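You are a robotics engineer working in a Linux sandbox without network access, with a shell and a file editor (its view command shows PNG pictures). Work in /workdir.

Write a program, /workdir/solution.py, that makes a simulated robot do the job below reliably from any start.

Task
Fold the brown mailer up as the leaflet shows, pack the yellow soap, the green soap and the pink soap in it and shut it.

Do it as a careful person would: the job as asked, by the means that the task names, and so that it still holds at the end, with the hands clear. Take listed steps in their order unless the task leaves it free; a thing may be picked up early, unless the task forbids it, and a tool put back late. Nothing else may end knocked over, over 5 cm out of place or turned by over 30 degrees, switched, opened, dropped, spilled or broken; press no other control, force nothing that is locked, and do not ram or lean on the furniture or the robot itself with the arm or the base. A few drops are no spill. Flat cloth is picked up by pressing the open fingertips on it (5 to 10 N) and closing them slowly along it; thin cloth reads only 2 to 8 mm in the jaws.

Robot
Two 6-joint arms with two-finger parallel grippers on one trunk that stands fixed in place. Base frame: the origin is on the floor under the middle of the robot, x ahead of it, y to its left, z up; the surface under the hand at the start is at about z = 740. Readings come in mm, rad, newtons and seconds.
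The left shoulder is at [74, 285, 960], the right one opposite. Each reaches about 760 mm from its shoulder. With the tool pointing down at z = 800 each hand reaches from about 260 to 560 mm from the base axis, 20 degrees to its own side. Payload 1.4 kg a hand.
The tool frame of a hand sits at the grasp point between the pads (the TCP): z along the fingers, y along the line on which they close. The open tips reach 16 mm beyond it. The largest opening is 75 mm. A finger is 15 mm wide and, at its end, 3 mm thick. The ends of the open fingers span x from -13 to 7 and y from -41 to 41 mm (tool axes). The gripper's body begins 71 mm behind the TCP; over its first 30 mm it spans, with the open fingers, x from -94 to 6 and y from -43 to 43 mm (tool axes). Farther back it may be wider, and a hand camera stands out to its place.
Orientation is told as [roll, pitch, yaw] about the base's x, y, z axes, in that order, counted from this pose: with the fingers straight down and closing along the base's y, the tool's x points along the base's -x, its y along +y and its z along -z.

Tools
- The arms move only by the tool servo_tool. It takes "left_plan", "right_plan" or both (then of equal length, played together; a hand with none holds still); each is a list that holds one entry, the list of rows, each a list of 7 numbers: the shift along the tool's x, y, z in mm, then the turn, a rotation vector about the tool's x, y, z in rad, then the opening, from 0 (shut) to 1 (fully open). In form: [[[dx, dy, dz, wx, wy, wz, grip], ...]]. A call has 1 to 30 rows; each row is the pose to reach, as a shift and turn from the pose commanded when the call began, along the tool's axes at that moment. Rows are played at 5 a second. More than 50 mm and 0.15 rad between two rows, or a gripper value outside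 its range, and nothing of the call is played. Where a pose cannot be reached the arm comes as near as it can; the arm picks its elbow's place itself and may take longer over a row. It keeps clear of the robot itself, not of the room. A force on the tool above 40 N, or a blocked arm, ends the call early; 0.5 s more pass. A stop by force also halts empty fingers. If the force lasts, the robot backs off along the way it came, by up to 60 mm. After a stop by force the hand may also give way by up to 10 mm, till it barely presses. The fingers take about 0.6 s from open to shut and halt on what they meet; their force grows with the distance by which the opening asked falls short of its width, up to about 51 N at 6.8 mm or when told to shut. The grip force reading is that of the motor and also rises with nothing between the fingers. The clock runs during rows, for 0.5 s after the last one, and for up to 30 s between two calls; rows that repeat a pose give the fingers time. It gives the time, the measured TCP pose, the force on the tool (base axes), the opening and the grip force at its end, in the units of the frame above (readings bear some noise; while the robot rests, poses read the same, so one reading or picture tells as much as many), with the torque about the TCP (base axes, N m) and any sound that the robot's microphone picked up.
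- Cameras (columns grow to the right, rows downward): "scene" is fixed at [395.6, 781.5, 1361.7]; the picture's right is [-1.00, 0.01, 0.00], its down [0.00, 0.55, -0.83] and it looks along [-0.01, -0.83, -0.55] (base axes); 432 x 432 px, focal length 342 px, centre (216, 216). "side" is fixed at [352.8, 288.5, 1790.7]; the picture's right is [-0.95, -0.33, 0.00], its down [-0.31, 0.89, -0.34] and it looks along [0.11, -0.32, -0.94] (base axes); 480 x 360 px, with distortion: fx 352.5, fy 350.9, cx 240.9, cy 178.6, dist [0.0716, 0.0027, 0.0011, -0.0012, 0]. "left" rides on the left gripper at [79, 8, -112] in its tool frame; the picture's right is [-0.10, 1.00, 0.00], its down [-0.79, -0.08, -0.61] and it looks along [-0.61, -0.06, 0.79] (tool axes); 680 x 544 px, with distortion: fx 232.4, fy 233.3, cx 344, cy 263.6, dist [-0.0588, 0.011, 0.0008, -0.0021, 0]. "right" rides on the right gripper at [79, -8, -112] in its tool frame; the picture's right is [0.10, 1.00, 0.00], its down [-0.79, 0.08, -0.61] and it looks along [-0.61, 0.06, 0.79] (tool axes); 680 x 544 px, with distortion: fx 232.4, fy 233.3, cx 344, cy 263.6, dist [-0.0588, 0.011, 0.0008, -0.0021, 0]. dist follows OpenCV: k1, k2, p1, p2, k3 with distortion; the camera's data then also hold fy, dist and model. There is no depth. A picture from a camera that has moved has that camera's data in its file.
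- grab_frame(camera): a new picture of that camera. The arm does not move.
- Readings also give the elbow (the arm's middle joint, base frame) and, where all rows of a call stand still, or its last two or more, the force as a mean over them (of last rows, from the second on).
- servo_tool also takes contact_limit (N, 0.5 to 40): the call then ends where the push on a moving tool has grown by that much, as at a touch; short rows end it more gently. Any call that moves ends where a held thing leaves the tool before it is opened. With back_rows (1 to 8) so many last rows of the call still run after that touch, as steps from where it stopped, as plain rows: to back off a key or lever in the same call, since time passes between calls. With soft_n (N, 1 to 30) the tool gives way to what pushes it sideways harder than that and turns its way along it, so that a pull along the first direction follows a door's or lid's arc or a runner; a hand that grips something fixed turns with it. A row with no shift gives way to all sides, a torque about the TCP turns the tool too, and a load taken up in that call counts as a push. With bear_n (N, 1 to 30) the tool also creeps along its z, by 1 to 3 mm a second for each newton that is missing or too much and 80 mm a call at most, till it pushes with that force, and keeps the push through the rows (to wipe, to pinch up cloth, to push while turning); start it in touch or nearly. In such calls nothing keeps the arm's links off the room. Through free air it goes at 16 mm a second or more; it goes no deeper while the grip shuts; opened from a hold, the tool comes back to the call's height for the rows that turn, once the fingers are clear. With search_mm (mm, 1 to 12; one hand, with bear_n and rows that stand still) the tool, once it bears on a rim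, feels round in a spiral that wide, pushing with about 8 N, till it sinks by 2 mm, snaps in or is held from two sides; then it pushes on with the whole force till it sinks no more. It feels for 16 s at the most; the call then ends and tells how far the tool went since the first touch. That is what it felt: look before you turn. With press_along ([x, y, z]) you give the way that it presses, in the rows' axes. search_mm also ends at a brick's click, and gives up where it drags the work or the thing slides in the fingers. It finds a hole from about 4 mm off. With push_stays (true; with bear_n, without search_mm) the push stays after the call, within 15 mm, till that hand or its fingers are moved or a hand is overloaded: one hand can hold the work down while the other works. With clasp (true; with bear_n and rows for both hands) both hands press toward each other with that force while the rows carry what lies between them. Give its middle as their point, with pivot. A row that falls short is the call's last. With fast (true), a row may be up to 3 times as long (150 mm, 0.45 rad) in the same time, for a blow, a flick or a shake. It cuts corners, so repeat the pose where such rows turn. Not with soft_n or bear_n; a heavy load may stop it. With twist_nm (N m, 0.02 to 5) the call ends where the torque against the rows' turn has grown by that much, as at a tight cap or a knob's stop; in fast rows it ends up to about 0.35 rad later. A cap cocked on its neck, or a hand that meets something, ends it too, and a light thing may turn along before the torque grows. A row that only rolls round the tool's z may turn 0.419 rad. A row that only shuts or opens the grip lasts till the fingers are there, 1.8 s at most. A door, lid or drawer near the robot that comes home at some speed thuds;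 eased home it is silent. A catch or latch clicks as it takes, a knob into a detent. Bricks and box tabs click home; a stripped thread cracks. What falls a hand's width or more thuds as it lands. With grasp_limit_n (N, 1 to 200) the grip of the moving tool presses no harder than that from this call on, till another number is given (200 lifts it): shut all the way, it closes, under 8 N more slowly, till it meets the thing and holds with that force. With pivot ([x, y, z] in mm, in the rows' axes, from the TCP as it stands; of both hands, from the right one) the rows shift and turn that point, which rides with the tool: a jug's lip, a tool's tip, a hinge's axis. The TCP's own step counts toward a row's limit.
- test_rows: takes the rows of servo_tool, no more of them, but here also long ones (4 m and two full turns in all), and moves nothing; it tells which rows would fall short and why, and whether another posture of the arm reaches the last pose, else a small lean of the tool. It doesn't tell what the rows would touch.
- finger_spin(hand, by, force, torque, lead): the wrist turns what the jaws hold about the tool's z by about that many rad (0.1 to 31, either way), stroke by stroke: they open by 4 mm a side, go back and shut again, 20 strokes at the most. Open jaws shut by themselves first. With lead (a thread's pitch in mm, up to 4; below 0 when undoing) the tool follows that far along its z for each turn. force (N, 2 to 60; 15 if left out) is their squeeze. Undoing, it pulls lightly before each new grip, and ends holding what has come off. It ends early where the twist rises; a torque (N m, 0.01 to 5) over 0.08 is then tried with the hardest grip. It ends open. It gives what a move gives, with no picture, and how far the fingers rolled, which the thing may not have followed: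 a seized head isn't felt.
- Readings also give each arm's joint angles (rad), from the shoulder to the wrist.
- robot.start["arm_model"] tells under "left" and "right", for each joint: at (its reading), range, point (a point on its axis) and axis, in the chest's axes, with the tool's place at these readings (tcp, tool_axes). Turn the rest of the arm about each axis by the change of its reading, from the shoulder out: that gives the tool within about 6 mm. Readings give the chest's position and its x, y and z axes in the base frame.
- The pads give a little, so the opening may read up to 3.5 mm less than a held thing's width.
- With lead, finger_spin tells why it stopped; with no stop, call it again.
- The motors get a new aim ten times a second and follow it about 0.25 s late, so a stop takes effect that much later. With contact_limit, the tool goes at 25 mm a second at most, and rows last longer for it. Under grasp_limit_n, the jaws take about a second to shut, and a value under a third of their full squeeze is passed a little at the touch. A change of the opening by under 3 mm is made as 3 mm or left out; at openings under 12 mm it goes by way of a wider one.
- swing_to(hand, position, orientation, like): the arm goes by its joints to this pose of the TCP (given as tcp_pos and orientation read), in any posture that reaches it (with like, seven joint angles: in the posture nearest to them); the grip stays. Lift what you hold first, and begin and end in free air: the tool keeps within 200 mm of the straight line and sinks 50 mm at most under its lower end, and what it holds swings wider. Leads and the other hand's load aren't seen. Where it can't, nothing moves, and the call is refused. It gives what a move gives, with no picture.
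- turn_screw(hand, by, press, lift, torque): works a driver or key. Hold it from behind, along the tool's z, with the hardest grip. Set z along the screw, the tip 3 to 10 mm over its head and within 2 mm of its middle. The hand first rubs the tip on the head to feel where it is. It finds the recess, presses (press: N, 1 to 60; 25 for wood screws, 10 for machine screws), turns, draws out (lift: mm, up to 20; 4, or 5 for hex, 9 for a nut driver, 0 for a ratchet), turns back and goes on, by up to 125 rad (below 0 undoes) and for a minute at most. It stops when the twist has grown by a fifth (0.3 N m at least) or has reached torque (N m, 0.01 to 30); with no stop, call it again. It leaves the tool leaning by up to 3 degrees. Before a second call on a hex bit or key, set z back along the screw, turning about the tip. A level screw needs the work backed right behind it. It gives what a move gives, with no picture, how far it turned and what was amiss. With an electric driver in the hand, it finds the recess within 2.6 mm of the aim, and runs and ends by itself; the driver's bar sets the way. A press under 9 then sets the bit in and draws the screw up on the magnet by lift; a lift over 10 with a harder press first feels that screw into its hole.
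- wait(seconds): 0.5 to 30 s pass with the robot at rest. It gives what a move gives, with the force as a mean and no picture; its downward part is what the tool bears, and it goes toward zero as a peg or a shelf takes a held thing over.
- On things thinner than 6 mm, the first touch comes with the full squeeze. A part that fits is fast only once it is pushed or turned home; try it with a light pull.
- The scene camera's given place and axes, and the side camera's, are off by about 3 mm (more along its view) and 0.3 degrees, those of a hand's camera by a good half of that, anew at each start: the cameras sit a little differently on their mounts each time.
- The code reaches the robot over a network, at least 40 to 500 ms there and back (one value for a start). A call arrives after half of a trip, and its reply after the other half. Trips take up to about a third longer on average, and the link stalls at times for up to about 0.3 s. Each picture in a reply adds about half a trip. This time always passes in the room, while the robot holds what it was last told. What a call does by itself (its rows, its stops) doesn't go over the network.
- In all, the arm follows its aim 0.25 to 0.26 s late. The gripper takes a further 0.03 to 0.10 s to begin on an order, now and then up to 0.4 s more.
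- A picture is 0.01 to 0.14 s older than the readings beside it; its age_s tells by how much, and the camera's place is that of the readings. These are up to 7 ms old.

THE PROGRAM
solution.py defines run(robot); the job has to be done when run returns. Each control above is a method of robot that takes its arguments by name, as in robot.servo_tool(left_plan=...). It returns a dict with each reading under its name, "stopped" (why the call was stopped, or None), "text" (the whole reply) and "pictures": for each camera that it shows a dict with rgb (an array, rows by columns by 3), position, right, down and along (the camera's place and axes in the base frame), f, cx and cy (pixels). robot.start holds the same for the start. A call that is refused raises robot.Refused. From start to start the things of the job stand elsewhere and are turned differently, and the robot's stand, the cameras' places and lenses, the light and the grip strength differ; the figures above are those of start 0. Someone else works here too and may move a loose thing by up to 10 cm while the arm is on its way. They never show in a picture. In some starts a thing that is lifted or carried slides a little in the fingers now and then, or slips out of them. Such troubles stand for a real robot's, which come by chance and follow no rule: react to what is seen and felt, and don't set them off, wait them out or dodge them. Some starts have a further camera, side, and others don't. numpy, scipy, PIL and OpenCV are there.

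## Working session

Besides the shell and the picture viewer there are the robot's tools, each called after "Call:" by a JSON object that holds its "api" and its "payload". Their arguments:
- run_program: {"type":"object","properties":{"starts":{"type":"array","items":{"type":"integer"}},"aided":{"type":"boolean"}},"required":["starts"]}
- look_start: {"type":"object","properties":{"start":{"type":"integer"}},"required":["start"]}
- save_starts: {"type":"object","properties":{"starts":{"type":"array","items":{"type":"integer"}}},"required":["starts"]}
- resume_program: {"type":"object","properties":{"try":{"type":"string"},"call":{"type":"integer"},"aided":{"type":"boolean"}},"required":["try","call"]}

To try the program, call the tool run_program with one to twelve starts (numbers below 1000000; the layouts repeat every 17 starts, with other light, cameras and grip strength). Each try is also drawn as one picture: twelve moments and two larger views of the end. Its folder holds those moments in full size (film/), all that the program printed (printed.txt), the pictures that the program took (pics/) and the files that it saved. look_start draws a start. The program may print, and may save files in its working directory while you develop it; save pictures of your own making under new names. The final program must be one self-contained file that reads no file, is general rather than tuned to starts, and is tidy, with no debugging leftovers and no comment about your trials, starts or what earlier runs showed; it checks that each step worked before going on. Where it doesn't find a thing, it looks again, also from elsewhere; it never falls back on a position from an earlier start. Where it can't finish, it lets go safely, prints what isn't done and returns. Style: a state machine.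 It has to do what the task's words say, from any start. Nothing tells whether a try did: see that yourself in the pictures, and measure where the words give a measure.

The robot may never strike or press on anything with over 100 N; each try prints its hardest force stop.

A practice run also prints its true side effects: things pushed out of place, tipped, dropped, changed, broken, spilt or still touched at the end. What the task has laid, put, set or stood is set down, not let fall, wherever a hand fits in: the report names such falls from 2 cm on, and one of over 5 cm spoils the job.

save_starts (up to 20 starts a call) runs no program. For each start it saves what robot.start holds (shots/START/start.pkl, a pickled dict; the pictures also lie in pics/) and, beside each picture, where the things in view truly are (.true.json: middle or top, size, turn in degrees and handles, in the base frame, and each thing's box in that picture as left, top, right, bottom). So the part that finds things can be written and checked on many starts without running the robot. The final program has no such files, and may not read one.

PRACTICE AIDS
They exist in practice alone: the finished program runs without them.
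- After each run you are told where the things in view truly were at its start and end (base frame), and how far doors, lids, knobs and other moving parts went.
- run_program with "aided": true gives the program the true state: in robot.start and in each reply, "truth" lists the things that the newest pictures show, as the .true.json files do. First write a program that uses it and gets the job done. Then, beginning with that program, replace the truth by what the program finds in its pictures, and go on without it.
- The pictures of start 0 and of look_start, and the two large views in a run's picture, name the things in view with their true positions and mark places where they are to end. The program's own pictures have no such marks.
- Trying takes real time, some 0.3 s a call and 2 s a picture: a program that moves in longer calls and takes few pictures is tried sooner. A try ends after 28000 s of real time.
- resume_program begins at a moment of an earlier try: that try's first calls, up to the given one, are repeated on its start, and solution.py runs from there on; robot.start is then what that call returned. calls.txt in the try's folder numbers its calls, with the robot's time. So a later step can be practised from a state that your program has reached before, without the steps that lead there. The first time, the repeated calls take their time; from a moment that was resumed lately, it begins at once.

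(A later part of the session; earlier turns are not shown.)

```bash
cd /workdir && cat src/p6_job.py
```

```text
# ----------------------------------------------------------------------------------------- the job

class State(Enum):
    """The states; each value names the method that carries it out."""
    RECOVER = 'recover'
    FIND = 'find'
    FIND_SOAP = 'find_soap'
    MOVE_SOAP = 'move_soap'
    STAND_UP = 'stand_up'
    CENTRE = 'centre'
    BACK_EAR = 'fold_back_ear'
    BACK_WALL = 'raise_back_wall'
    FRONT_WALL = 'raise_front_wall'
    FRONT_EAR = 'fold_front_ear'
    SIDE_WALL = 'roll_side_wall'
    PACK = 'pack'
    CREASE_WINGS = 'crease_wings'
    CREASE_TUCK = 'crease_tuck'
    WINGS_IN = 'put_wings_in'
    TUCK_IN = 'put_tuck_in'
    PRESS_HOME = 'press_home'
    DONE = 'done'


class Job(Hands):
    """The state machine. Every state begins and ends with both hands clear above the mailer."""

    TRIES = 4
    SOAP_LEAN = 27  # the lean of a grip that keeps the hand clear of the upright lid

    def __init__(self, robot):
        super().__init__(robot)
        self.found = self.troubled = False
        self.home = self.first_home = None
        self.soaps = {}  # the poses of those on the mat
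        self.packed = {}  # the x of each in the mailer
        self.tries = Counter()

    def run(self):
        state, *subject = step = self.decide()
        while state is not State.DONE and self.tries[step] < self.TRIES:
            self.tries[step] += 1
            self.carry_out(state, subject)
            state, *subject = step = self.decide()
        print('The mailer is folded, packed and shut.' if state is State.DONE else f'Not done: {self.left_to_do()}.')

    def carry_out(self, state, subject):
        self.arms.heard = ''
        try:
            getattr(self, state.value)(*subject)
            self.survey()
        except (Trouble, self.robot.Refused) as trouble:
            self.note_trouble(state, trouble)
        else:
            self.troubled = False
            del self.tries[State.RECOVER, ]

    def note_trouble(self, state, trouble):
        print(f'Trouble in {state.name}: {trouble}')
        self.troubled = True

    def left_to_do(self):
        folding = ['folding the walls'] * any(('outer', side) not in self.model.locked for side in BOTH)
        packing = [f'packing the {name} soap' for name in SOAP_HUES if name not in self.packed]
        return ', '.join(folding + packing + ['shutting the lid'])

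    def decide(self):
        """The next state and its subject, from what the model shows."""
        angle, walls = self.model.angle, [side for side in BOTH if ('outer', side) not in self.model.locked]
        if not self.found:
            return State.FIND,
        if self.troubled:
            return State.RECOVER,
        if angle('floor') > 8:
            return State.STAND_UP,
        for name, soap in self.soaps.items():
            awkward = self.awkward(soap, 18 if self.tries[State.PACK, name] else 14)
            if (self.crowds(soap) if walls else awkward) and self.tries[State.MOVE_SOAP, name] < self.TRIES:
                return State.MOVE_SOAP, name
        if len(walls) == 2:
            flat = bool(angle('back') < 25)
            if self.off(self.first_home if flat else self.home) and self.tries[State.CENTRE, flat] < self.TRIES:
                return State.CENTRE, flat
            for side in BOTH:
                if flat and angle(('back_ear', side)) < 82:
                    return State.BACK_EAR, side
            if flat:
                return State.BACK_WALL,
            if angle('front') < 72:
                return State.FRONT_WALL,
        for side in walls:
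            if angle(('front_ear', side)) < 82:
                return State.FRONT_EAR, side
        if walls:
            return State.SIDE_WALL, -self.nearer_hand() if len(walls) == 2 else walls[0]
        for name in SOAP_HUES:
            if name not in self.packed:
                return State.PACK if name in self.soaps else State.FIND_SOAP, name
        if angle('lid') < 25:
            if min(angle(('wing', side)) for side in BOTH) < 45:
                return State.CREASE_WINGS,
            return (State.CREASE_TUCK,) if angle('tuck') < 45 else (State.WINGS_IN,)
        if angle('lid') < 56 or angle('tuck') < 82:
            return State.TUCK_IN,
        return (State.PRESS_HOME,) if angle('lid') < 86 else (State.DONE,)

    # ---- looking round

    def survey(self):
        """Takes the hands to where they wait, and looks with both."""
        place = on_table(*np.clip(self.model.place[:2, 3], (360, -70), (440, 70)))
        self.move(BOTH, Way(READY, place=place), grip=WIDEST, grasp_limit_n=200)
        for side in sorted(self.arms.adrift):
            self.arms.swing(side, self.arms.goal[side])
        self.note_soaps(self.look(BOTH, slid=6))
        self.model.at_rest = self.model.state[Model.CREASES].copy()

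    def recover(self):
        """Puts back a soap that is still held, lets go, draws the hands out, and doubts every loose crease."""
        for side, load in list(self.load.items()):
            if self.holds_soap(side):
                with suppress(Trouble):
                    self.rise(side, 0 if norm(apply(self.real(side), TIP)[:2]) > 200 else 95)
                    self.put_down(side, load.lean, load.origin, apply(self.real(side), TIP)[2] - 5)
        self.load.clear()
        for side in BOTH:
            with suppress(Trouble):
                self.jaws(side, max(40, self.arms.width(side) + 10), grasp_limit_n=200)
                self.move(side, backed(self.real(side), 45), step=20)
            with suppress(Trouble):
                self.rise(side, 130)
        self.model = self.model.with_creases(self.model.state[Model.CREASES], 25)

    def fixed_views(self):
        return [self.view_of(self.picture(camera)) for camera in self.robot.start['pictures'] if camera not in SIDE_NAME.values()]

    def find(self):
        """Finds the blank and the soaps, and chooses where to work. Each try looks from another place."""
        lookout = shifted(READY, *((0, 0, 30), (50, -40, 50), (-20, 40, 40), (70, 30, 20))[self.tries[State.FIND, ] - 1])
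        for side in BOTH:
            self.arms.swing(side, self.for_arm(side, Way(lookout, place=on_table(*HOME)))[0])
        self.jaws(BOTH, WIDEST)
        views = []
        for side in BOTH:
            picture = self.picture(SIDE_NAME[side])
            mount, seen = find_mount(View(picture, side), self.arms.width(side))
            self.mount[side] = mount if seen > 0.4 else self.mount[side]
            views.append(self.view_of(picture, side))
        fixed = self.fixed_views()
        place, fit = max(find_blank(fixed), find_blank(views), key=lambda found: found[1])
        if fit < 0.3:
            raise Trouble('the blank is not seen')
        self.model = Model(place)
        views = self.look(BOTH) + fixed
        self.note_soaps(views)
        self.choose_home(views)
        self.found = True

    def note_soaps(self, views):
        """Notes where the soaps are that these pictures show. The nearest view counts."""
        seen = [(norm(soap[:3, 3] - view.eye) * (1 if view.side else 0.4), name, soap) for view in views
                for name, soap in find_soaps(view, SOAP_HUES.keys() - self.packed.keys(), self.model.place).items()]
        for _, name, soap in sorted(seen, key=lambda item: -item[0]):
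            if self.model.locked or panel_at(apply(inv(self.model.place), soap[:3, 3])) == 255:
                self.soaps[name] = soap
        for name, soap in list(self.soaps.items()):
            if self.model.locked and in_mailer(self.model.place, soap[:3, 3]):
                self.packed[name] = apply(inv(self.model.place), self.soaps.pop(name)[:3, 3])[0]
                self.model.cover_floor()

    def choose_home(self, views):
        """Where the mailer is worked on: midway between the soaps, and short of what stands behind the flat blank."""
        ys = [soap[1, 3] for soap in self.soaps.values()]
        y = np.clip((min([y for y in ys if y > 0], default=300) + max([y for y in ys if y < 0], default=-300)) / 2, -20, 20)
        far = max(apply(self.model.place, outline)[:, 0].max() for outline in OUTLINE)
        while far < 660 and on_mat(views, far + 20, y, 0, 100) > 0.85:
            far += 10
        self.home, self.first_home = on_table(HOME[0], y), on_table(np.clip(far - 273, 300, 360), y)

    def off(self, home, slack=1):
        distance, angle = apart(self.model.place, home)
        return distance > 22 * slack or angle > 7 * slack

    # ---- placing the mailer

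    def stand_up(self):
        """Presses a blank that has toppled backward down onto its floor again, by a side strip."""
        def on_strip(angle, clear=0):
            return from_front(apply(about(BACK_CREASE, EX, -angle), (140, -15, HALF)) + clear * EZ, 15, 15)

        side, angle = self.nearer_hand(), self.model.angle('floor')
        self.move(side, on_strip(angle, 70), on_strip(angle, 20), grip=0)
        self.move(side, *map(on_strip, np.linspace(angle, 0, 8)), step=6, hold=3)
        self.move(side, on_strip(0, 8), step=2)
        self.rise(side, 130)
        self.model.expect('floor', 0)

    def centre(self, flat):
        """Slides the mailer to its place under two fingertips."""
        start, goal = self.model.place, self.first_home if flat else self.home
        press = 3.5 + 1.5 * self.tries[State.CENTRE, flat]
        spots = np.array([(x, y, 0) for x in range(-210, 211, 10) for y in range(-100, 200, 10)], float)
        spots = spots[(panel_at(spots[:, None] + 24 * np.vstack([np.eye(3), -np.eye(3)])) != 255).all(1)]
        if any(self.model.angle(name) > 8 for name in INDEX):
            spots = spots[(np.abs(spots[:, 0]) > 145) & (np.abs(spots[:, 1]) < 25)]

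        def finger(side, z, force=0):
            wanted = (390, -130 * side, TABLE)
            spot = min(spots, key=lambda p: sum(norm(apply(T, p) - wanted) ** 2 for T in (start, goal)))
            return Way(from_front((0, 0, z), 8), force=-force * EZ, place=on_table(*apply(start, spot)[:2]))

        def tips():
            return np.array([apply(self.true_pose(side), TIP) for side in BOTH])

        def drag(side):
            now, tip = self.model.place, apply(self.true_pose(side), TIP)
            shifts = [apply(between(now, goal, share) @ inv(now), tip) - tip for share in np.linspace(0, 1, 9)]
            return [Way(self.held(side), force=-press * EZ, place=shifted(now, *shift[:2])) for shift in shifts]

        self.move(BOTH, lambda side: [finger(side, 100), finger(side, 22)], grip=0)
        self.look(BOTH)
        if apart(self.model.place, start)[0] > 12:
            return
        self.move(BOTH, lambda side: [finger(side, 1.5), finger(side, 0, press)], step=8)
        for _ in range(3):
            before = tips()
            self.move(BOTH, drag, step=14)
            expected = carried(before, tips()) @ self.model.place
            self.model.put(expected, 10, 5)
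            self.look(BOTH, free=False)
            if not self.off(goal, 0.6) or self.off(expected):
                break
        self.move(BOTH, lambda side: [Way(self.real(side), force=-2 * EZ), *(shifted(self.real(side), z=z) for z in (10, 100))])

    def carry_home(self, sides):
        """Slides the mailer to its place with hands that grip it."""
        if apart(self.model.place, self.home)[0] > 8 or apart(self.model.place, self.home)[1] > 3:
            self.move(sides, lambda side: [Way(shifted(self.held(side), z=z), place=place)
                                           for z, place in ((2, None), (2, self.home), (0, self.home))], step=18)
            self.model.put(self.home, 6, 3)

    # ---- front and back walls, and their ears

    def pin(self, side, T, force):
        """Holds the blank down with the shut fingertips. Returns the Way that does so."""
        way = Way(shifted(T, z=-1), force=-force * EZ)
        self.move(side, T, way, step=7)
        return way

    def push_flap(self, side, pin, ways, step):
        """One hand goes through these Ways, while the one that pins the blank pushes back."""
        holding = self.held(-side)
        back = [Way(holding, force=pin.force + way.force * (1, -1, 0)) for way in ways]
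        self.move(BOTH, lambda hand: ways if hand == side else back, step=step)

    def fold_flap(self, side, pin, name, finger, crease, length, force, slant, lowest):
        """With a fingertip under a raised flap, folds it far over, so that it springs back to upright.

        The finger begins with this slant, and with its tip at the height `lowest`.
        """
        first = np.clip(self.model.angle(name), 12, 60)
        under = np.clip((length * sin(first) - lowest) / cos(slant), 9, 0.36 * length)

        def lifting(a):
            lean = np.interp(a, (35, 70), (slant, 20))
            z = max(length * sin(a) - under * cos(lean), lowest)
            return finger(crease + length * cos(a) - under * sin(lean), z, lean, -0.6 * force, 0.25 * force)

        def pressing(a, f):
            reach, lean = 0.77 * length, np.interp(a, (90, 150), (20, 10))
            return finger(crease + reach * cos(a) + HALF * sin(a), reach * sin(a) - HALF * cos(a), lean, -f * sin(a), f * cos(a))

        self.push_flap(side, pin, [lifting(a) for a in np.linspace(first, 70, 10)], 10)
        self.model.expect(name, 50, 25)
        self.look(side, free=False)
        if self.model.angle(name) < 35:
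            self.move(side, finger(crease + length + 8, 75, 15))
            return
        over = [pressing(a, force * np.interp(a, (78, 156), (0.5, 1))) for a in np.linspace(78, 156, 7)]
        self.push_flap(side, pin, over, 12)
        self.arms.wait(5)
        self.push_flap(side, pin, [pressing(135, force / 3), pressing(112, 0), pressing(90, 0), finger(crease + 14, 90, 10)], 20)
        self.model.expect(name, 85, 22)

    def fold_back_ear(self, side):
        """Pries an ear up by its cut edge till it leaves room for a fingertip, and then folds it."""
        ear, length, spot = ('back_ear', side), 48.2, from_front((55, 76, HALF), 10)
        edge = EAR_X + length
        self.move(BOTH, lambda hand: [at_back_ear(edge + 8, z, 10) if hand == side else Way(shifted(spot, z=z), 0) for z in (75, 16)])
        self.look(BOTH)
        pin = self.pin(-side, spot, 16)
        for _ in range(3):
            if self.model.angle(ear) > 9:
                self.move(side, at_back_ear(edge + 6, 2, 20), step=10)
                self.fold_flap(side, pin, ear, at_back_ear, EAR_X, length, 3.5, 20, 2)
                break
            ways = [at_back_ear(edge + 6, 3, 10), at_back_ear(edge + 6, -1.5, 10, 0, -3), at_back_ear(edge, -1.5, 10, -7, -2)]
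            ways += [at_back_ear(EAR_X + np.sqrt(length ** 2 - z ** 2), z - 2, 10, z / 9 - 7) for z in range(4, 37, 4)]
            self.push_flap(side, pin, ways + [at_back_ear(edge + 8, 36, 10), at_back_ear(edge + 8, 16, 15)], 7)
            self.model.expect(ear, 12, 9)
            self.look(side)
        self.rise(BOTH)

    def rise(self, sides, z=90):
< truncated lines 305-427 >
...self.move(side, *(roller(under_strip(a, a / 5, a / 5, 40), *rest)
                          for a, *rest in ((20, 40, 15, 0), (32, 35, 22, 0), (45, 30, 28, 30), (60, 25, 28, 60))), step=14)
        self.expect_strip(side, 66, 7, 6, 7)
        self.look(side, slid=5, tipped=1)
        self.move(side, roller(under_strip(73, 14, 16, 42), 25, grip=66), roller(under_strip(82, 18, 30, 42), 25, grip=66),
                  roller(under_strip(88, 22, 45, 40), 27, grip=64), roller(under_strip(90, 25, 62, 40), 27, grip=60),
                  step=14, contact_limit=16)
        self.expect_strip(side, 90, 60, 14, 8)
        self.look(side, slid=4, tipped=1)
        if first:
            upright = about(BACK_CREASE, EX, np.clip(91 - self.model.angle('back'), 0, 14)) @ self.held(-side)
            self.move(-side, Way(upright, force=-8 * EZ), step=8)
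            self.model.expect('back', 90, 3)
        self.move(side, roller((56, 53), 16, grip=52), roller((58, 40), 8, grip=46), roller((62, 26), 3, grip=40),
                  roller((70, 19), grip=32), roller((80, 17), grip=22), roller((87, 18), grip=14), step=14, contact_limit=20, may_stop=True)
        self.expect_strip(side, 90, 72, 100, 8)
        self.click_home(side)
        self.jaws(BOTH, 34, grasp_limit_n=200)
        self.move(BOTH, lambda hand: [backed(self.real(hand), 75)], step=25)
        if ('outer', side) not in self.model.locked:
            raise Trouble('the tabs did not click')

    def click_home(self, side):
        """Pinches a rolled wall and strokes it downward, harder each time, till its tabs click."""
        for squeeze in (8, 9, 12, 14):
            if 'heard: click' not in self.arms.heard:
                self.move(side, roller((90, 22), grip=14), grip=14, hold=1, grasp_limit_n=200, may_stop=True)
                self.move(side, self.held(side), grip=0, hold=3, grasp_limit_n=squeeze)
                self.move(side, shifted(self.held(side), z=-13), step=4, hold=1, may_stop=True)
        if 'heard: click' in self.arms.heard:
            self.model.lock(side)

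    def expect_strip(self, side, outer, top, inner, sd):
        for name, angle in (('outer', outer), ('top', top), ('inner', inner)):
            self.model.expect((name, side), angle, sd)

    # ---- soaps

    def hand_for(self, soap):
        return RIGHT if soap[1, 3] < self.home[1, 3] else LEFT

    def ease_at(self, soap, lean):
        side = self.hand_for(soap)
        return min(ease(side, self.model.as_read(side, soap @ on_soap(lean, z))) for z in (0, 45))

    def crowds(self, soap, room=280):
        """Whether a soap lies where the blank or a hand will be."""
        x, y = soap[:2, 3]
        return np.hypot(x - np.clip(x, self.first_home[0, 3], self.home[0, 3]), y - self.home[1, 3]) < room

    def awkward(self, soap, margin):
        """Whether a soap can't be taken with the grip that packing needs."""
        return self.ease_at(soap, self.SOAP_LEAN) < margin

    def find_soap(self, name):
        """Looks for a soap with the fixed cameras, then with the hands from several places."""
        self.note_soaps(self.fixed_views())
        lookouts = [Way(from_front((60, -10, 150), 10, 5)), Way(from_side((250, 0, 190)), place=on_table(340, 0)),
                    Way(from_front((320, 0, 190), 0, 5), place=on_table(400, 0))]
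        for way in lookouts:
            for side in BOTH:
                if name not in self.soaps.keys() | self.packed.keys():
                    self.move(side, way)
                    self.note_soaps([self.snap(side)])
                    self.move(side, Way(READY, place=self.home))

    def take(self, name, lean, margin):
        """Lifts a soap off the mat, if the arm has this margin there. Returns the hand, and where the soap lay."""
        soap = self.soaps[name]
        side = self.hand_for(soap)
        for z, y in ((120, 15), (45, 0), (45, 0), (45, 0)):
            self.move(side, Way(on_soap(lean, z, y), place=soap), grip=WIDEST)
            aim, soap = soap, self.see_soap(side, name, soap)
            if self.hand_for(soap) != side or self.ease_at(soap, lean) < margin:
                raise Trouble(f'the {name} soap lies elsewhere now')
            if z < 100 and apart(aim, soap)[0] < 12:
                break
        self.move(side, Way(on_soap(lean), place=soap), step=15, contact_limit=15, may_stop=True)
        if np.max(np.divide(apart(soap, self.see_soap(side, name, soap)), (10, 15))) > 1:
            raise Trouble(f'the {name} soap has moved')
        self.move(side, self.held(side), grip=0, hold=2, grasp_limit_n=10)
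        del self.soaps[name]
        if not self.holds_soap(side):
            raise Trouble(f'the {name} soap is not in the fingers')
        self.load[side] = Load(apply(inv(on_soap(lean)), SOAP_CORNERS * 1.15), lean, soap)
        clear = shifted(soap, x=max(0, 370 - soap[0, 3]))  # nearer the trunk the camera has no room to turn
        self.move(side, *(Way(on_soap(lean, CARRY), place=place) for place in (soap, clear)), step=25)
        return side, soap

    def see_soap(self, side, name, near):
        """A soap's pose from a hand's camera: of its two like ones, that which is turned about as `near` is."""
        self.arms.wait(0.5)
        self.arms.settle(side)
        self.meant[side] = self.arms.goal[side]
        del self.soaps[name]
        seen = find_soaps(self.snap(side), [name], self.model.place, 0.6).get(name)
        if seen is None or apart(seen, near)[0] > 140:
            raise Trouble(f'the {name} soap is not where it was')
        self.soaps[name] = seen
        return min(both_ways(seen), key=lambda soap: apart(soap, near)[1])

    def holds_soap(self, side):
        return 36 < self.arms.width(side) < 47

    def move_soap(self, name):
        """Moves a soap to free mat, where it is out of the way and easy to take."""
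        views = self.fixed_views() + [self.snap(side) for side in BOTH]
        self.note_soaps(views)
        soap, lean = max(((soap, lean) for soap in both_ways(self.soaps[name]) for lean in (0, 8, 16, 27)),
                         key=lambda grip: min(self.ease_at(*grip), 15) + 3 * grip[0][0, 1] - grip[1] / 20)
        side = self.hand_for(soap)
        spots = [on_table(x, -side * y, z=TABLE) for x in range(340, 561, 15) for y in range(270, 430, 12)]
        spots = [spot for spot in spots if not self.crowds(spot, 302) and not self.awkward(spot, 22)]

        def merit(spot):
            others = [apart(spot, other)[0] for key, other in self.soaps.items() if key != name]
            free = max(on_mat(views, *spot[:2, 3], 55, 50) + 0.3 * (apart(spot, soap)[0] < 60), 0.5)
            return min(free, 0.95) + min([*others, 110]) / 100 - apart(spot, soap)[0] / 2000

        spot = max(spots, key=merit)
        self.soaps[name] = soap
        side, start = self.take(name, lean, 0)
        spot[2, 3] = start[2, 3]
        self.put_down(side, lean, spot)
        self.rise(side, 130)
        self.note_soaps([self.snap(side)])

    def put_down(self, side, lean, spot, height=CARRY):
        """Carries a soap to a spot on the mat, and sets it down."""
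        self.move(side, *(Way(on_soap(lean, z), place=spot) for z in (height, CARRY)), step=25)
        self.move(side, Way(on_soap(lean, -6), place=spot), step=10, contact_limit=8, may_stop=True)
        self.load.clear()
        self.jaws(side, WIDEST, grasp_limit_n=200)

    def pack(self, name):
        """Sets a soap down in the third of the mailer that is most free."""
        side, start = self.take(name, self.SOAP_LEAN, 10)
        slot = max((1, 0, -1), key=lambda slot: min([45, *(abs(53 * slot * side - x) for x in self.packed.values())]))
        lean = -10 * slot

        def above(z, y=0):
            return shifted(pose(turn(EY, lean)) @ on_soap(self.SOAP_LEAN), 53 * slot, 4 + y, HALF + 0.35 * abs(lean) + z)

        aside = max(0, 160 - 53 * slot)
        self.move(side, shifted(above(CARRY, -25), x=aside + 30), shifted(above(85, -25), x=aside),
                  above(85, -20), above(74, -6), step=30)
        self.look(side)
        self.move(side, above(30), above(-3), step=15, contact_limit=8, may_stop=True)
        if not self.holds_soap(side) or apply(self.real(side), TIP)[2] > 32:
            raise Trouble(f'the {name} soap did not go in')
        self.load.clear()
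        self.jaws(side, 50)
        self.move(side, above(30), above(70, -8), above(110, -25))
        self.note_soaps([self.snap(side)])

    # ---- the lid

    def crease_wings(self):
        """Takes the lid by both wings, and creases one after the other."""
        def wings(right, left):
            self.move(BOTH, lambda side: [shifted(on_wing(angle), z=-1) for angle in (right if side == RIGHT else left)])

        now = {side: self.model.angle(('wing', side)) for side in BOTH}
        self.move(BOTH, lambda side: [shifted(backed(on_wing(now[side]), 85), y=-25), backed(on_wing(now[side]), 52)], grip=40)
        self.look(BOTH)
        self.move(BOTH, lambda side: [on_wing(now[side])], step=18)
        self.pinch(BOTH)
        self.carry_home(BOTH)
        wings(np.linspace(now[RIGHT], 120, 11), np.linspace(now[LEFT], 35, 11))
        self.arms.wait(2)
        wings(np.linspace(120, 35, 9), np.linspace(35, 120, 9))
        self.arms.wait(2)
        wings(np.linspace(35, 62, 6), np.linspace(120, 62, 6))
        for side in BOTH:
            self.model.expect(('wing', side), 60, 12)
        self.let_go(BOTH, distance=70)

    def crease_tuck(self):
        """The left hand holds the lid by a wing, and the right one turns the tuck."""
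        wing, lid, tuck = (self.model.angle(name) for name in (('wing', LEFT), 'lid', 'tuck'))
        self.move(BOTH, lambda side: [backed(on_tuck(lid, tuck) if side == RIGHT else on_wing(wing, lid), d) for d in (85, 60)], grip=40)
        self.look(BOTH)
        wing, lid, tuck = (self.model.angle(name) for name in (('wing', LEFT), 'lid', 'tuck'))

        def bend(angles, **options):
            self.move(BOTH, lambda side: [on_tuck(*pair) if side == RIGHT else shifted(on_wing(wing, pair[0]), z=-1)
                                          for pair in angles], **options)

        bend([(lid, tuck)], step=20)
        self.pinch(BOTH)
        bend(np.linspace((lid, tuck), (-30, 112), 11), step=25)
        self.arms.wait(3)
        bend([(-20, 95), (-10, 75), (0, 62)], step=25)
        self.model.expect('lid', 0, 7)
        self.model.expect('tuck', 58, 12)
        self.let_go(BOTH, distance=70)

    def put_wings_in(self):
        """Both hands squeeze the wings in and lower the lid between the side walls; then one creases the lid."""
        lid, tuck = self.model.angle('lid'), self.model.angle('tuck')
        self.move(BOTH, round_wing(lid, tuck, 160, 26, 75, 20), round_wing(lid, tuck, 124, 26, 64, 12))
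        self.look(BOTH)
        lid, tuck = self.model.angle('lid'), self.model.angle('tuck')
        self.move(BOTH, round_wing(lid, tuck, 105, 30, 64, 10), round_wing(lid, tuck, 88, 33, 64, 6), step=10)
        for side in BOTH:
            self.model.expect(('wing', side), 92, 7)
        self.look(BOTH)
        self.move(BOTH, *(round_wing(angle, tuck + bend, 87, 32, 62, clear) for angle, bend, clear
                          in ((lid + 2, 4, -2), (12, 10, -3), (25, 14, -3.5), (42, 16, -3.5))), step=12)
        self.model.expect('lid', 42, 9)
        self.model.expect('tuck', tuck + 12, 9)
        self.move(RIGHT, shifted(self.held(RIGHT), 10, -8, 14), shifted(self.held(RIGHT), 10, -25, 30))
        self.move(RIGHT, poke(on_lid(42, 84, 15) + 35 * EZ, 18, 10))
        self.look(RIGHT, slid=6)
        self.move(RIGHT, poke(on_lid(40, 84, 15), 18, 10), poke(on_lid(48, 84, 15), 18, 10), step=10)
        self.move(LEFT, shifted(self.held(LEFT), 20, z=10), shifted(self.held(LEFT), 110, -20, 40))
        self.move(RIGHT, *(poke(on_lid(angle, 84, 15), 18, 10) for angle in np.linspace(52, 78, 5)), step=10, contact_limit=20)
        self.arms.wait(3)
        self.move(RIGHT, *(poke(on_lid(angle, 84, 15), 18, 10) for angle in (65, 55, 45)),
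                  poke(on_lid(42, 84, 15) + 35 * EZ, 18, 10), step=15)
        self.model.expect('lid', 46, 10)
        self.model.expect('tuck', tuck, 9)

    def put_tuck_in(self):
        """The left hand backs the mailer, and the right one draws the tuck in behind the front wall."""
        def backing(y, z):
            return poke((0, WALL_Y + y, WALL_HEIGHT + z), 48, -12)

        def at_tuck(lid, tuck, away, clear=0):
            return fork(*apply(tuck_frame(lid, tuck), (0, HALF + clear, 42))[1:], away, 70)

        def draw(*ways):
            self.move(RIGHT, *(way._replace(place=aim) for way in ways), step=8, contact_limit=22)

        self.move(RIGHT, poke((30, -85, 160), 15, 25))
        self.move(LEFT, shifted(backing(22, 45).pose, x=60), backing(22, 15), grip=0)
        self.look(LEFT)
        self.move(LEFT, backing(16, -14), backing(2, -14), step=15)
        self.move(RIGHT, at_tuck(self.model.angle('lid'), self.model.angle('tuck'), 25, 22), grip=70)
        self.look(RIGHT)
        lid, aim = min(self.model.angle('lid'), 49), self.model.place
        draw(at_tuck(self.model.angle('lid'), self.model.angle('tuck') + 5, 25))
        for tuck in (88, 106, 119, 119, 119, 119):  # both soft arms give way, so the aim goes beyond the mailer
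            way = at_tuck(lid, tuck, 35 - tuck / 7.5)
            draw(way)
            self.model.expect('lid', lid + 1, 6)
            self.model.expect('tuck', tuck - 6, 9)
            self.look(RIGHT, slid=6, free=False)
            _, short, low = np.clip(way.pose[:3, 3] - self.real(RIGHT)[:3, 3], -8, 8)
            if tuck == 119 and short < 3:
                break
            aim = aim @ pose(None, (0, 1.4 * short, 0.5 * low))
        aim = between(aim, self.model.place, 0.3)
        draw(fork(-34, 88, 16, 56), fork(-35, 85, 13, 42))
        self.model.expect('lid', 52, 7)
        self.model.expect('tuck', 128, 10)
        self.look(RIGHT, slid=5, free=False)
        self.move(RIGHT, fork(-40, 76, 12, 40, 3), fork(-44, 73, 11, 42, 5), fork(-58, 74, 9, 56, 5), step=8)
        self.move(LEFT, *(shifted(self.held(LEFT), *shift) for shift in ((0, 15, 5), (60, 20, 60), (160, -20, 80))))
        self.move(RIGHT, fork(-72, 72, 4, 58, 5), step=8)
        self.move(RIGHT, shifted(self.held(RIGHT), y=-12, z=70), step=20)
        self.model.expect('lid', 65, 12)
        self.model.expect('tuck', 90, 20)

    def press_home(self):
        lid = self.model.angle('lid')
        self.move(RIGHT, poke(on_lid(lid, 82) + 50 * EZ, 12, 8), poke(on_lid(lid, 82) + 20 * EZ, 12, 8))
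        self.look(RIGHT)
        self.move(RIGHT, *(poke(on_lid(angle, 82), 12, 8) for angle in np.linspace(lid, 90, 4)),
                  poke(on_lid(90, 82, clear=-8), 12, 8), step=8, hold=2, contact_limit=20, may_stop=True)
        self.rise(RIGHT, 150)
        self.model.expect('lid', 86, 9)
        self.model.expect('tuck', 92, 6)


def run(robot):
    Job(robot).run()
```

```bash
cd /workdir && sed -n 300,432p src/p6_job.py
```

```text
            self.model.expect(ear, 12, 9)
            self.look(side)
        self.rise(BOTH)

    def rise(self, sides, z=90):
        """Lifts the hands straight up till the fingertips are at least this high."""
        def ways(side):
            T = self.real(side)
            return [shifted(T, z=8), shifted(T, z=max(8, z - apply(T, TIP)[2]))]

        self.move(sides, ways)

    def raise_back_wall(self):
        """Takes the back wall by its ears, and creases it."""
        def low(angle):
            return on_back_ear(angle, angle - 2, 14, 22)

        def high(angle):
            return on_back_ear(angle, angle - 50, 28, 16)

        self.move(BOTH, backed(low(0), 52), grip=36)
        self.look(BOTH)
        self.move(BOTH, low(0), step=15)
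        self.pinch(BOTH)
        self.move(BOTH, *(shifted(low(angle), z=-1) for angle in range(5, 51, 5)), step=12)
        self.model.expect('back', 48, 9)
        self.look(BOTH, slid=6, tipped=1, free=False)
        for side in BOTH:
            self.jaws(side, 24)
            self.move(side, on_back_ear(50, 25, 24, 18), high(50))
            self.pinch(side)
        self.carry_home(BOTH)
        self.move(BOTH, *(shifted(high(angle), z=-1) for angle in range(55, 98, 6)), step=12)
        self.arms.wait(10)
        self.move(BOTH, high(85), high(72), high(60), high(50), step=12)
        self.model.expect('back', 46, 10)
        self.let_go(BOTH)

    def nearer_hand(self):
        return RIGHT if self.model.place[1, 3] < 0 else LEFT

    def raise_front_wall(self):
        """One hand tips the blank by its lid, so that the other gets under the front wall; then it pins the floor."""
        side, spot = self.nearer_hand(), tool(vec(14, 14, HALF), vec(-sin(32), sin(3), -cos(32)), vec(cos(59), -sin(59), 0), TIP)
        pin = Way(shifted(spot, z=-1), force=-24 * EZ)

        def on_back(tip, y=0, z=0):
            point = apply(inv(self.model.place) @ self.model.frames[INDEX['lid']], (55, 160, HALF))
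            return Way(from_front(apply(about(BACK_CREASE, EX, -tip), point) + (0, y, z), 15, 18), 0)

        def beside(out, z, lean, push=0):
            return at_front_wall(out, z, lean, push, grip=70)

        self.move(BOTH, lambda hand: [beside(128, 110, 10), beside(128, 18, 20)] if hand == side else [on_back(0, -40, 60), on_back(0, -14, 14)])
        self.look(BOTH)
        tip = 13 if self.model.angle('front') < 15 else 0
        self.move(-side, on_back(0), on_back(tip), step=8)
        self.move(side, beside(116, 9, 24), beside(93, 7, 30), step=14)
        self.move(-side, on_back(0, -10, 10), shifted(spot, z=70), shifted(spot, z=14))
        self.move(BOTH, lambda hand: [beside(93, 7, 30, -1), beside(93, 7, 30, -3.5)] if hand == side
                  else [shifted(spot, z=4), Way(pin.pose, force=pin.force - 3.5 * EY)], step=7)
        self.model.expect('front', max(self.model.angle('front'), 24), 11)
        self.look(side, free=False)
        if self.model.angle('front') > 9:
            self.fold_flap(side, pin, 'front', at_front_wall, WALL_Y, 64, 6, 30, 7)
        self.rise(BOTH, 110)
        for hand in BOTH:  # the floor bends the ears back a little
            self.model.expect(('front_ear', hand), -12, 8)

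    def fold_front_ear(self, side):
        """One hand holds the front wall upright, and the other pushes an ear round."""
        ear, wall = ('front_ear', side), self.model.angle('front')
        self.move(-side, on_front_wall(90, 80), on_front_wall(wall, 40), grip=32)
        self.look(-side)
        self.move(-side, on_front_wall(wall), step=15)
        self.pinch(-side)
        self.move(-side, on_front_wall(91))
        self.carry_home(-side)
        self.move(-side, Way(self.held(-side), force=-10 * EZ))
        self.model.expect('front', 91, 3)
        first = min(self.model.angle(ear), 60) - 28
        self.move(side, at_front_ear(first, z=110), at_front_ear(first, z=74), grip=0)
        self.look(side, slid=5)
        self.move(side, at_front_ear(first), *(at_front_ear(a, np.interp(a, (-20, 150), (0, 4)))
                                               for a in np.linspace(first, 144, 14)), step=14)
        self.arms.wait(5)
        self.move(side, at_front_ear(125, 1), at_front_ear(95), at_front_ear(75), at_front_ear(75, z=100), step=20)
        self.model.expect(ear, 85, 25)
        self.let_go(-side, distance=60)

    # ---- side walls

    def hold_back_wall(self, side):
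        """Takes the back wall by an ear, and stands it nearly upright."""
        def grip(angle):
            return on_back_ear(angle, angle - 42, 17, 36)

        now = self.model.angle('back')
        self.move(side, backed(on_back_ear(now, 15, 17, 36), 60), backed(on_back_ear(now, 6, 17, 36), 36), grip=34)
        self.look(side)
        now = self.model.angle('back')
        self.move(side, grip(now), step=15)
        self.pinch(side)
        self.carry_home(side)
        self.move(side, *(shifted(grip(angle), z=-1) for angle in np.linspace(now, 84, 7)), step=14)
        self.model.expect('back', 82, 6)
        self.look(side, slid=5, free=False)

    def hold_side_wall(self, side):
        self.move(side, roller((78, 110), grip=34, y=-35), roller((78, 76), grip=34, y=-22))
        self.look(side)
        self.move(side, roller((78, 30), grip=34), step=20)
        self.pinch(side)
        self.carry_home(side)

    def roll_side_wall(self, side):
        """One hand tips the mailer; the other gets under the side strip, and rolls it over the ears."""
        first = not self.model.locked
        (self.hold_back_wall if first else self.hold_side_wall)(-side)
        self.move(side, roller((250, 100), 40, 10), roller((250, 45), 40, 10))
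        self.look(side, slid=5)
        if self.model.angle('back') < 65 or self.model.angle('floor') > 8:
            raise Trouble('the back wall does not stand')
        holding = self.held(-side)
        self.move(-side, about(FLOOR_EDGE, EY, 14) @ holding, step=12)
        self.move(side, roller((245, 22), 40, 10), roller((205, 18), 40, 10), step=20)
        self.move(-side, Way(holding, force=-8 * EZ), step=12)
        self.move(side, *(roller(under_strip(a, a / 5, a / 5, 40), *rest)
                          for a, *rest in ((20, 40, 15, 0), (32, 35, 22, 0), (45, 30, 28, 30), (60, 25, 28, 60))), step=14)
        self.expect_strip(side, 66, 7, 6, 7)
        self.look(side, slid=5, tipped=1)
        self.move(side, roller(under_strip(73, 14, 16, 42), 25, grip=66), roller(under_strip(82, 18, 30, 42), 25, grip=66),
                  roller(under_strip(88, 22, 45, 40), 27, grip=64), roller(under_strip(90, 25, 62, 40), 27, grip=60),
```

```bash
cd /workdir && cat src/p4_motion.py src/p5_poses.py
```

```text
# ------------------------------------------------------------------------------------------ motion

MOST_ROWS = 30


class Trouble(Exception):
    """A step did not go as planned."""


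def cut_up(starts, paths, step, angle):
    """The hands' paths of (pose, opening) in rows of at most this step and angle, keeping pace with each other."""
    rows, last = {side: [] for side in paths}, dict(starts)
    for i in range(max(map(len, paths.values()))):
        goals = {side: path[min(i, len(path) - 1)] for side, path in paths.items()}
        spans = [np.divide(apart(last[side][0], T), (step, angle)) for side, (T, _) in goals.items()]
        count = max(1, int(np.ceil(np.max(spans) - 1e-6)))
        for side, (T, grip) in goals.items():
            start, old_grip = last[side]
            rows[side] += [(on_the_way(side, start, T, t), old_grip + t * (grip - old_grip))
                           for t in np.arange(1, count + 1) / count]
        last = goals
    return rows


class Arms:
    """Moves the arms through poses as they are read, ahead of the friction in their joints."""

    def __init__(self, robot):
        self.robot, self.reply, self.heard = robot, robot.start, ''
        self.goal = {side: self.reading(side) for side in BOTH}
        self.sent = dict(self.goal)  # the goal with the allowance for friction
        self.grip = {side: min(self.width(side), WIDEST) for side in BOTH}
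        self.lag = {side: np.zeros(6) for side in BOTH}
        self.adrift = set(BOTH)  # hands whose commanded pose is only roughly known

    def reading(self, side):
        name = SIDE_NAME[side]
        R = Rotation.from_euler('xyz', self.reply[name + '_orientation']).as_matrix()
        return pose(R @ TOOL_DOWN, self.reply[name + '_tcp_pos'])

    def width(self, side):
        return self.reply[SIDE_NAME[side] + '_gripper_width']

    def call(self, name, **arguments):
        self.reply = getattr(self.robot, name)(**arguments)
        self.heard += self.reply['text']

    def wait(self, seconds):
        self.call('wait', seconds=seconds)

    def swing(self, side, T):
        """Goes to a pose by the joints, which also makes the commanded pose known again."""
        self.call('swing_to', hand=SIDE_NAME[side], position=T[:3, 3].tolist(),
                  orientation=Rotation.from_matrix(T[:3, :3] @ TOOL_DOWN).as_euler('xyz').tolist(),
                  like=np.insert(arm_angles(side, T)[0], 2, 0).tolist())
        self.goal[side] = self.sent[side] = self.reading(side) if self.reply['stopped'] else T
        if not self.reply['stopped']:
            self.adrift.discard(side)

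    def settle(self, side):
        """Takes stock of a hand that rests in free air."""
        self.goal[side] = self.reading(side)
        if side in self.adrift:
            self.sent[side] = arm_bent(side, self.goal[side], self.lag[side])
        self.lag[side] = arm_angles(side, self.sent[side])[0] - arm_angles(side, self.goal[side])[0]

    def ahead(self, side, rows):
        """The rows with each joint commanded ahead by as much as it will trail."""
        last = arm_angles(side, self.goal[side])[0]
        for T, grip in rows:
            q = arm_angles(side, T)[0]
            self.lag[side] += (np.sign(q - last) * JOINT_LAG - self.lag[side]) * np.minimum(1, np.abs(q - last) / rad(0.15))
            last = q
            yield within_reach(side, arm_bent(side, T, self.lag[side])), grip

    def play(self, rows, **options):
        """Plays each hand's rows of (pose, opening) in one call. Returns how many it got through, and what was amiss."""
        plans = {}
        for side, part in rows.items():
            steps = [(inv(self.sent[side]) @ T, np.clip(grip / WIDEST, 0, 1)) for T, grip in part]
            plans[SIDE_NAME[side] + '_plan'] = [[np.r_[T[:3, 3], logr(T[:3, :3]), grip].tolist() for T, grip in steps]]
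        self.call('servo_tool', **plans, **options)
        stopped, amiss = self.reply['stopped'] or '', None
        short = re.search(r'(\w+) hand out of reach.* short by (\S+) mm and (\S+) rad', self.reply['text'])
        last = re.search(r'row (\d+)', stopped or (short[0] if short else ''))
        done = int(last[1]) if last else MOST_ROWS
        for side, part in rows.items():
            self.sent[side], self.grip[side] = part[:done][-1]
        for side, name in SIDE_NAME.items():
            if stopped or short and short[1] == name:
                self.sent[side] = self.reading(side)
                self.adrift.add(side)
            if f'({name} hand): the held thing left' in stopped and self.grip[side] > 0:
                return done, None  # open fingers lose nothing
        if short and (float(short[2]) > 3 or float(short[3]) > 0.07):
            amiss = short[0]
        return done, stopped or amiss

    def follow(self, paths, step, **options):
        """Plays each hand's path of (pose, opening). Returns why it ended early, or None."""
        rows = cut_up({side: (self.goal[side], self.grip[side]) for side in paths}, paths, step, min(7.5, step / 2.2))
        rows = {side: list(self.ahead(side, rows[side])) for side in paths}
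        while any(rows.values()):
            rows = cut_up({side: (self.sent[side], self.grip[side]) for side in paths}, rows, 49, 8.4)
            done, amiss = self.play({side: part[:MOST_ROWS] for side, part in rows.items()}, **options)
            if amiss:
                self.goal |= {side: self.reading(side) for side in paths}
                return amiss
            rows = {side: part[done:] for side, part in rows.items()}
        self.goal |= {side: path[-1][0] for side, path in paths.items()}
        return None


TIP = vec(1.5, 0, 18)  # the end of the shut fingers, in the tool's frame
Way = namedtuple('Way', 'pose grip force point place', defaults=(None, None, TIP, None))
Way.__doc__ = """A pose for the right hand in the mailer's frame (or in that of `place`); the left hand mirrors it.

On the way there the opening goes to `grip`, and the tool's `point` comes to push with `force`.
"""
Load = namedtuple('Load', 'corners lean origin')
Load.__doc__ = "A soap in a hand: its corners in the tool's frame, the lean of the grip, and where it lay."


def mirrored(side, T):
    return np.diag([side, 1, 1, 1]) @ T @ np.diag([1, side, 1, 1])


def each(sides):
    return sides if isinstance(sides, tuple) else (sides,)


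class Hands:
    """Moves the hands in the mailer's frame, and keeps the model up to date from their cameras."""

    def __init__(self, robot):
        self.robot, self.arms = robot, Arms(robot)
        self.model = Model(on_table(*HOME))
        self.mount = {side: nominal_mount(side) for side in BOTH}
        self.meant = dict(self.arms.goal)  # the goals without what is added for pushing
        self.load = {}

    def true_pose(self, side):
        return self.model.truly(side, self.arms.reading(side))

    def real(self, side):
        """Where the hand is, as a pose for a Way."""
        return mirrored(side, inv(self.model.place) @ self.true_pose(side))

    def held(self, side):
        """Where the hand was last sent, as a pose for a Way."""
        return mirrored(side, inv(self.model.place) @ self.model.truly(side, self.meant[side]))

    def for_arm(self, side, way):
        """A Way's pose as the arm will read it, without and with what is added for pushing."""
        place = self.model.place if way.place is None else way.place
        T = self.model.as_read(side, place @ mirrored(side, way.pose))
        if way.force is None:
            return T, T
        force = place[:3, :3] @ (way.force * vec(side, 1, 1))
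        return T, arm_bent(side, T, arm_give(side, T, force, way.point * vec(1, side, 1)))

    def move(self, sides, *ways, grip=None, step=45, hold=0, may_stop=False, **options):
        """Takes one hand or both through Ways or plain poses, or through what a function gives for each side.

        The opening goes to `grip` at once, rows are at most `step` mm long, and the last one is played
        `hold` more times. An early end raises Trouble, unless it is a stop and `may_stop` is set.
        """
        paths, meant = {}, {}
        for side in each(sides):
            opening = self.arms.grip[side] = self.arms.grip[side] if grip is None else grip
            paths[side] = []
            for way in ways[0](side) if callable(ways[0]) else ways:
                way = way if isinstance(way, Way) else Way(way)
                opening = opening if way.grip is None else min(way.grip, WIDEST)
                meant[side], goal = self.for_arm(side, way)
                paths[side].append((goal, opening))
            paths[side] += paths[side][-1:] * hold
        ended = self.arms.follow(paths, step, **options)
        for side in paths:
            self.model.hand_moved(side, 0.04 + np.dot(apart(self.meant[side], meant[side]), (1 / 400, 1 / 60)))
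            self.meant[side] = self.arms.goal[side] if ended else meant[side]
        if ended and not (may_stop and self.arms.reply['stopped']):
            raise Trouble(ended)

    def jaws(self, sides, grip, **options):
        """Changes the opening where the hands are."""
        for side in each(sides):
            self.arms.grip[side] = grip
        self.arms.follow({side: [(self.arms.goal[side], grip)] for side in each(sides)}, 45, **options)

    def pinch(self, sides):
        """Shuts the fingers on card."""
        self.jaws(sides, 0)
        if min(map(self.arms.width, each(sides))) < 0.8:
            raise Trouble('the fingers missed the card')

    def let_go(self, sides, grip=30, distance=50):
        self.jaws(sides, grip)
        self.move(sides, lambda side: [backed(self.real(side), distance)])

    def view_of(self, picture, side=None):
        """A picture as a View in which the grippers, and a soap in them, are marked."""
        view = View(picture, side)
        if side:
            view.reading, view.mount = self.arms.reading(side), self.mount[side]
            self.model.aim(view)
        for hand in BOTH:
            parts = hand_parts(self.arms.width(hand))[:-1 if hand == side else None]
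            parts += [self.load[hand].corners] if hand in self.load else []
            view.hide([apply(self.true_pose(hand), part) for part in parts])
        return view

    def picture(self, camera):
        return self.robot.grab_frame(camera=camera)['pictures'][camera]

    def snap(self, side):
        return self.view_of(self.picture(SIDE_NAME[side]), side)

    def look(self, sides, slid=3, tipped=0.5, free=True):
        """Fits the model to new pictures; `slid` and `tipped` tell how far the mailer may have moved."""
        self.arms.wait(0.5)
        for side in each(sides) if free else ():
            self.arms.settle(side)
            self.meant[side] = self.arms.goal[side]
        views = [self.snap(side) for side in each(sides)]
        self.model.loosen(slid, tipped)
        best = self.model.updated(views)
        doubted = [view.side for view in views if best.agreement[view.side] < 0.5 or best.strain > 60]
        if doubted:
            best = likeliest(best, [self.model.moved(views), *(best.strayed(views, side) for side in doubted)], 30)
        if min(best.agreement.values()) < 0.38:
            best = likeliest(best, [best.refound(views)], 70)
        if min(best.agreement.values()) < 0.2:
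            raise Trouble('the mailer is not as expected')
        self.model = best
        return views


# ------------------------------------------------------------------------------------------- poses
# All are for the right hand, in the mailer's frame: x is outward, y away from the robot, z up.

HOME = 388.0, 0.0  # where both arms reach all round the mailer
CARRY = 30  # how high a soap is carried over the mat
FLOOR_EDGE = vec(98.3, 0, -HALF)
BACK_CREASE = vec(0, WALL_Y, 0)


def from_front(point, inward=0, away=0, at=TIP):
    """Fingers down and closing along x, the camera on the robot's side; the tips lean inward and away."""
    R = turn(EY, inward) @ turn(EX, away)
    return tool(vec(*point), R @ -EZ, R @ -EY, at)


def from_side(point, inward=0, away=0, at=TIP):
    """Fingers down and closing along y, the camera on the outer side; the tips lean inward and away."""
    R = turn(EX, away) @ turn(EY, inward)
    return tool(vec(*point), R @ -EZ, R @ EX, at)


READY = from_front((160, -25, 170), 28, 8)


def at_back_ear(out, z, lean, push=0, lift=0):
    """The outer fingertip at a back ear, `out` from the middle, pushing outward and upward."""
    pad = vec(1.5, -15, 18)
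    return Way(from_front((out, 76, z), lean, at=pad), 30, vec(push, 0, lift), pad)


def at_front_wall(out, z, lean, push=0, lift=0, grip=30):
    """The same at the front wall."""
    pad = vec(5.5, grip / 2, 17.5)
    return Way(from_side((32, -out, z), np.interp(out, (35, 65), (30, 20)), lean, pad), grip, vec(0, -push, lift), pad)


def on_back_ear(angle, away, out, along):
    """A grip on a standing back ear while the back wall is at this angle."""
    return from_front(apply(about(BACK_CREASE, EX, angle), (EAR_X, WALL_Y + along, out)), 0, away)


def on_front_wall(angle, clear=0):
    reach = 39 + clear
    return from_side((65 + clear * sin(22), -WALL_Y - reach * cos(angle), reach * sin(angle)), 22, 90 - angle)


def at_front_ear(angle, force=0, z=38):
    """The shut fingers' side against the outer face of a standing front ear."""
    along, inward = vec(cos(angle), sin(angle), 0), vec(-sin(angle), cos(angle), 0)
    corner = vec(-5.5, np.interp(angle, (60, 110), (14, -5.3)), 0)
    return Way(from_front(vec(EAR_X, -WALL_Y, z) + 33 * along - HALF * inward - corner), force=force * inward)


def roller(spot, inward=0, away=28, grip=0, y=-8):
    """The inner fingertip at (x, z), where it rolls a side wall."""
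    return Way(from_front((spot[0], y, spot[1]), inward, away, (1.5, grip / 2, 17)), grip)


def under_strip(outer, top, inner, along):
    """The place (x, z) on the outer face of the inner wall when a side strip's creases have these angles."""
    a, b, c = np.cumsum((outer, top, inner))
    return vec(98.3 + 63 * cos(a) + 6.8 * cos(b) + along * cos(c) + 2.5 * sin(c),
               63 * sin(a) + 6.8 * sin(b) + along * sin(c) - 2.5 * cos(c))


def on_soap(away, z=0, y=0):
    """A grip across a soap, in the soap's frame."""
    return from_front((0, y - 13 * away / 27, 2 + z), 0, away, (6.5, 0, 16.5))


def lid_frame(lid):
    """Axes on the lid's crease: z along the lid, y out of its printed face."""
    return pose(turn(EX, lid), (0, WALL_Y, WALL_HEIGHT))


def tuck_frame(lid, tuck):
    return lid_frame(lid) @ pose(turn(EX, tuck), (0, 0, LID_LENGTH))


def on_wing(wing, lid=0):
    return lid_frame(lid) @ pose(turn(EZ, -wing), (86.5, 0, 0)) @ from_side((27, 0, 58), 48)


def on_tuck(lid, tuck):
    return tuck_frame(lid, tuck) @ from_side((50, 0, 26), 45)


def across(a, b, z, at):
    """The Way that has one fingertip at a and the other at b, with the fingers about along z."""
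    y = unit(b - a)
    z = unit(z - (z @ y) * y)
    return Way(tool((a + b) / 2, z, np.cross(y, z), at), norm(b - a))


def round_wing(lid, tuck, x, out, along, clear):
    """The outer fingertip beside a wing, the inner one `clear` above the tuck."""
    outer, inner = apply(lid_frame(lid), (x, -out, along)), apply(tuck_frame(lid, tuck), (x - 33, HALF + clear, 17))
    return across(outer, inner, vec(-0.6, sin(0.6 * lid + 5), -cos(0.6 * lid + 5)), (2, 0, 16.5))


def on_lid(lid, along, x=0, clear=0):
    return apply(lid_frame(lid), (x, HALF + clear, along))


def poke(point, inward, away):
    """The shut fingertips at a point."""
    return Way(from_side(point, inward, away, (4, 0, 17.5)), 0)


def fork(y, z, away, grip, press=0):
    """The front fingertip at (y, z), where it draws the tuck in; the other one may press on the lid."""
    return Way(from_side((4, y, z), 25, away, (5, grip / 2, 16.5)), grip, -press * vec(0, 0.4, 1))
```

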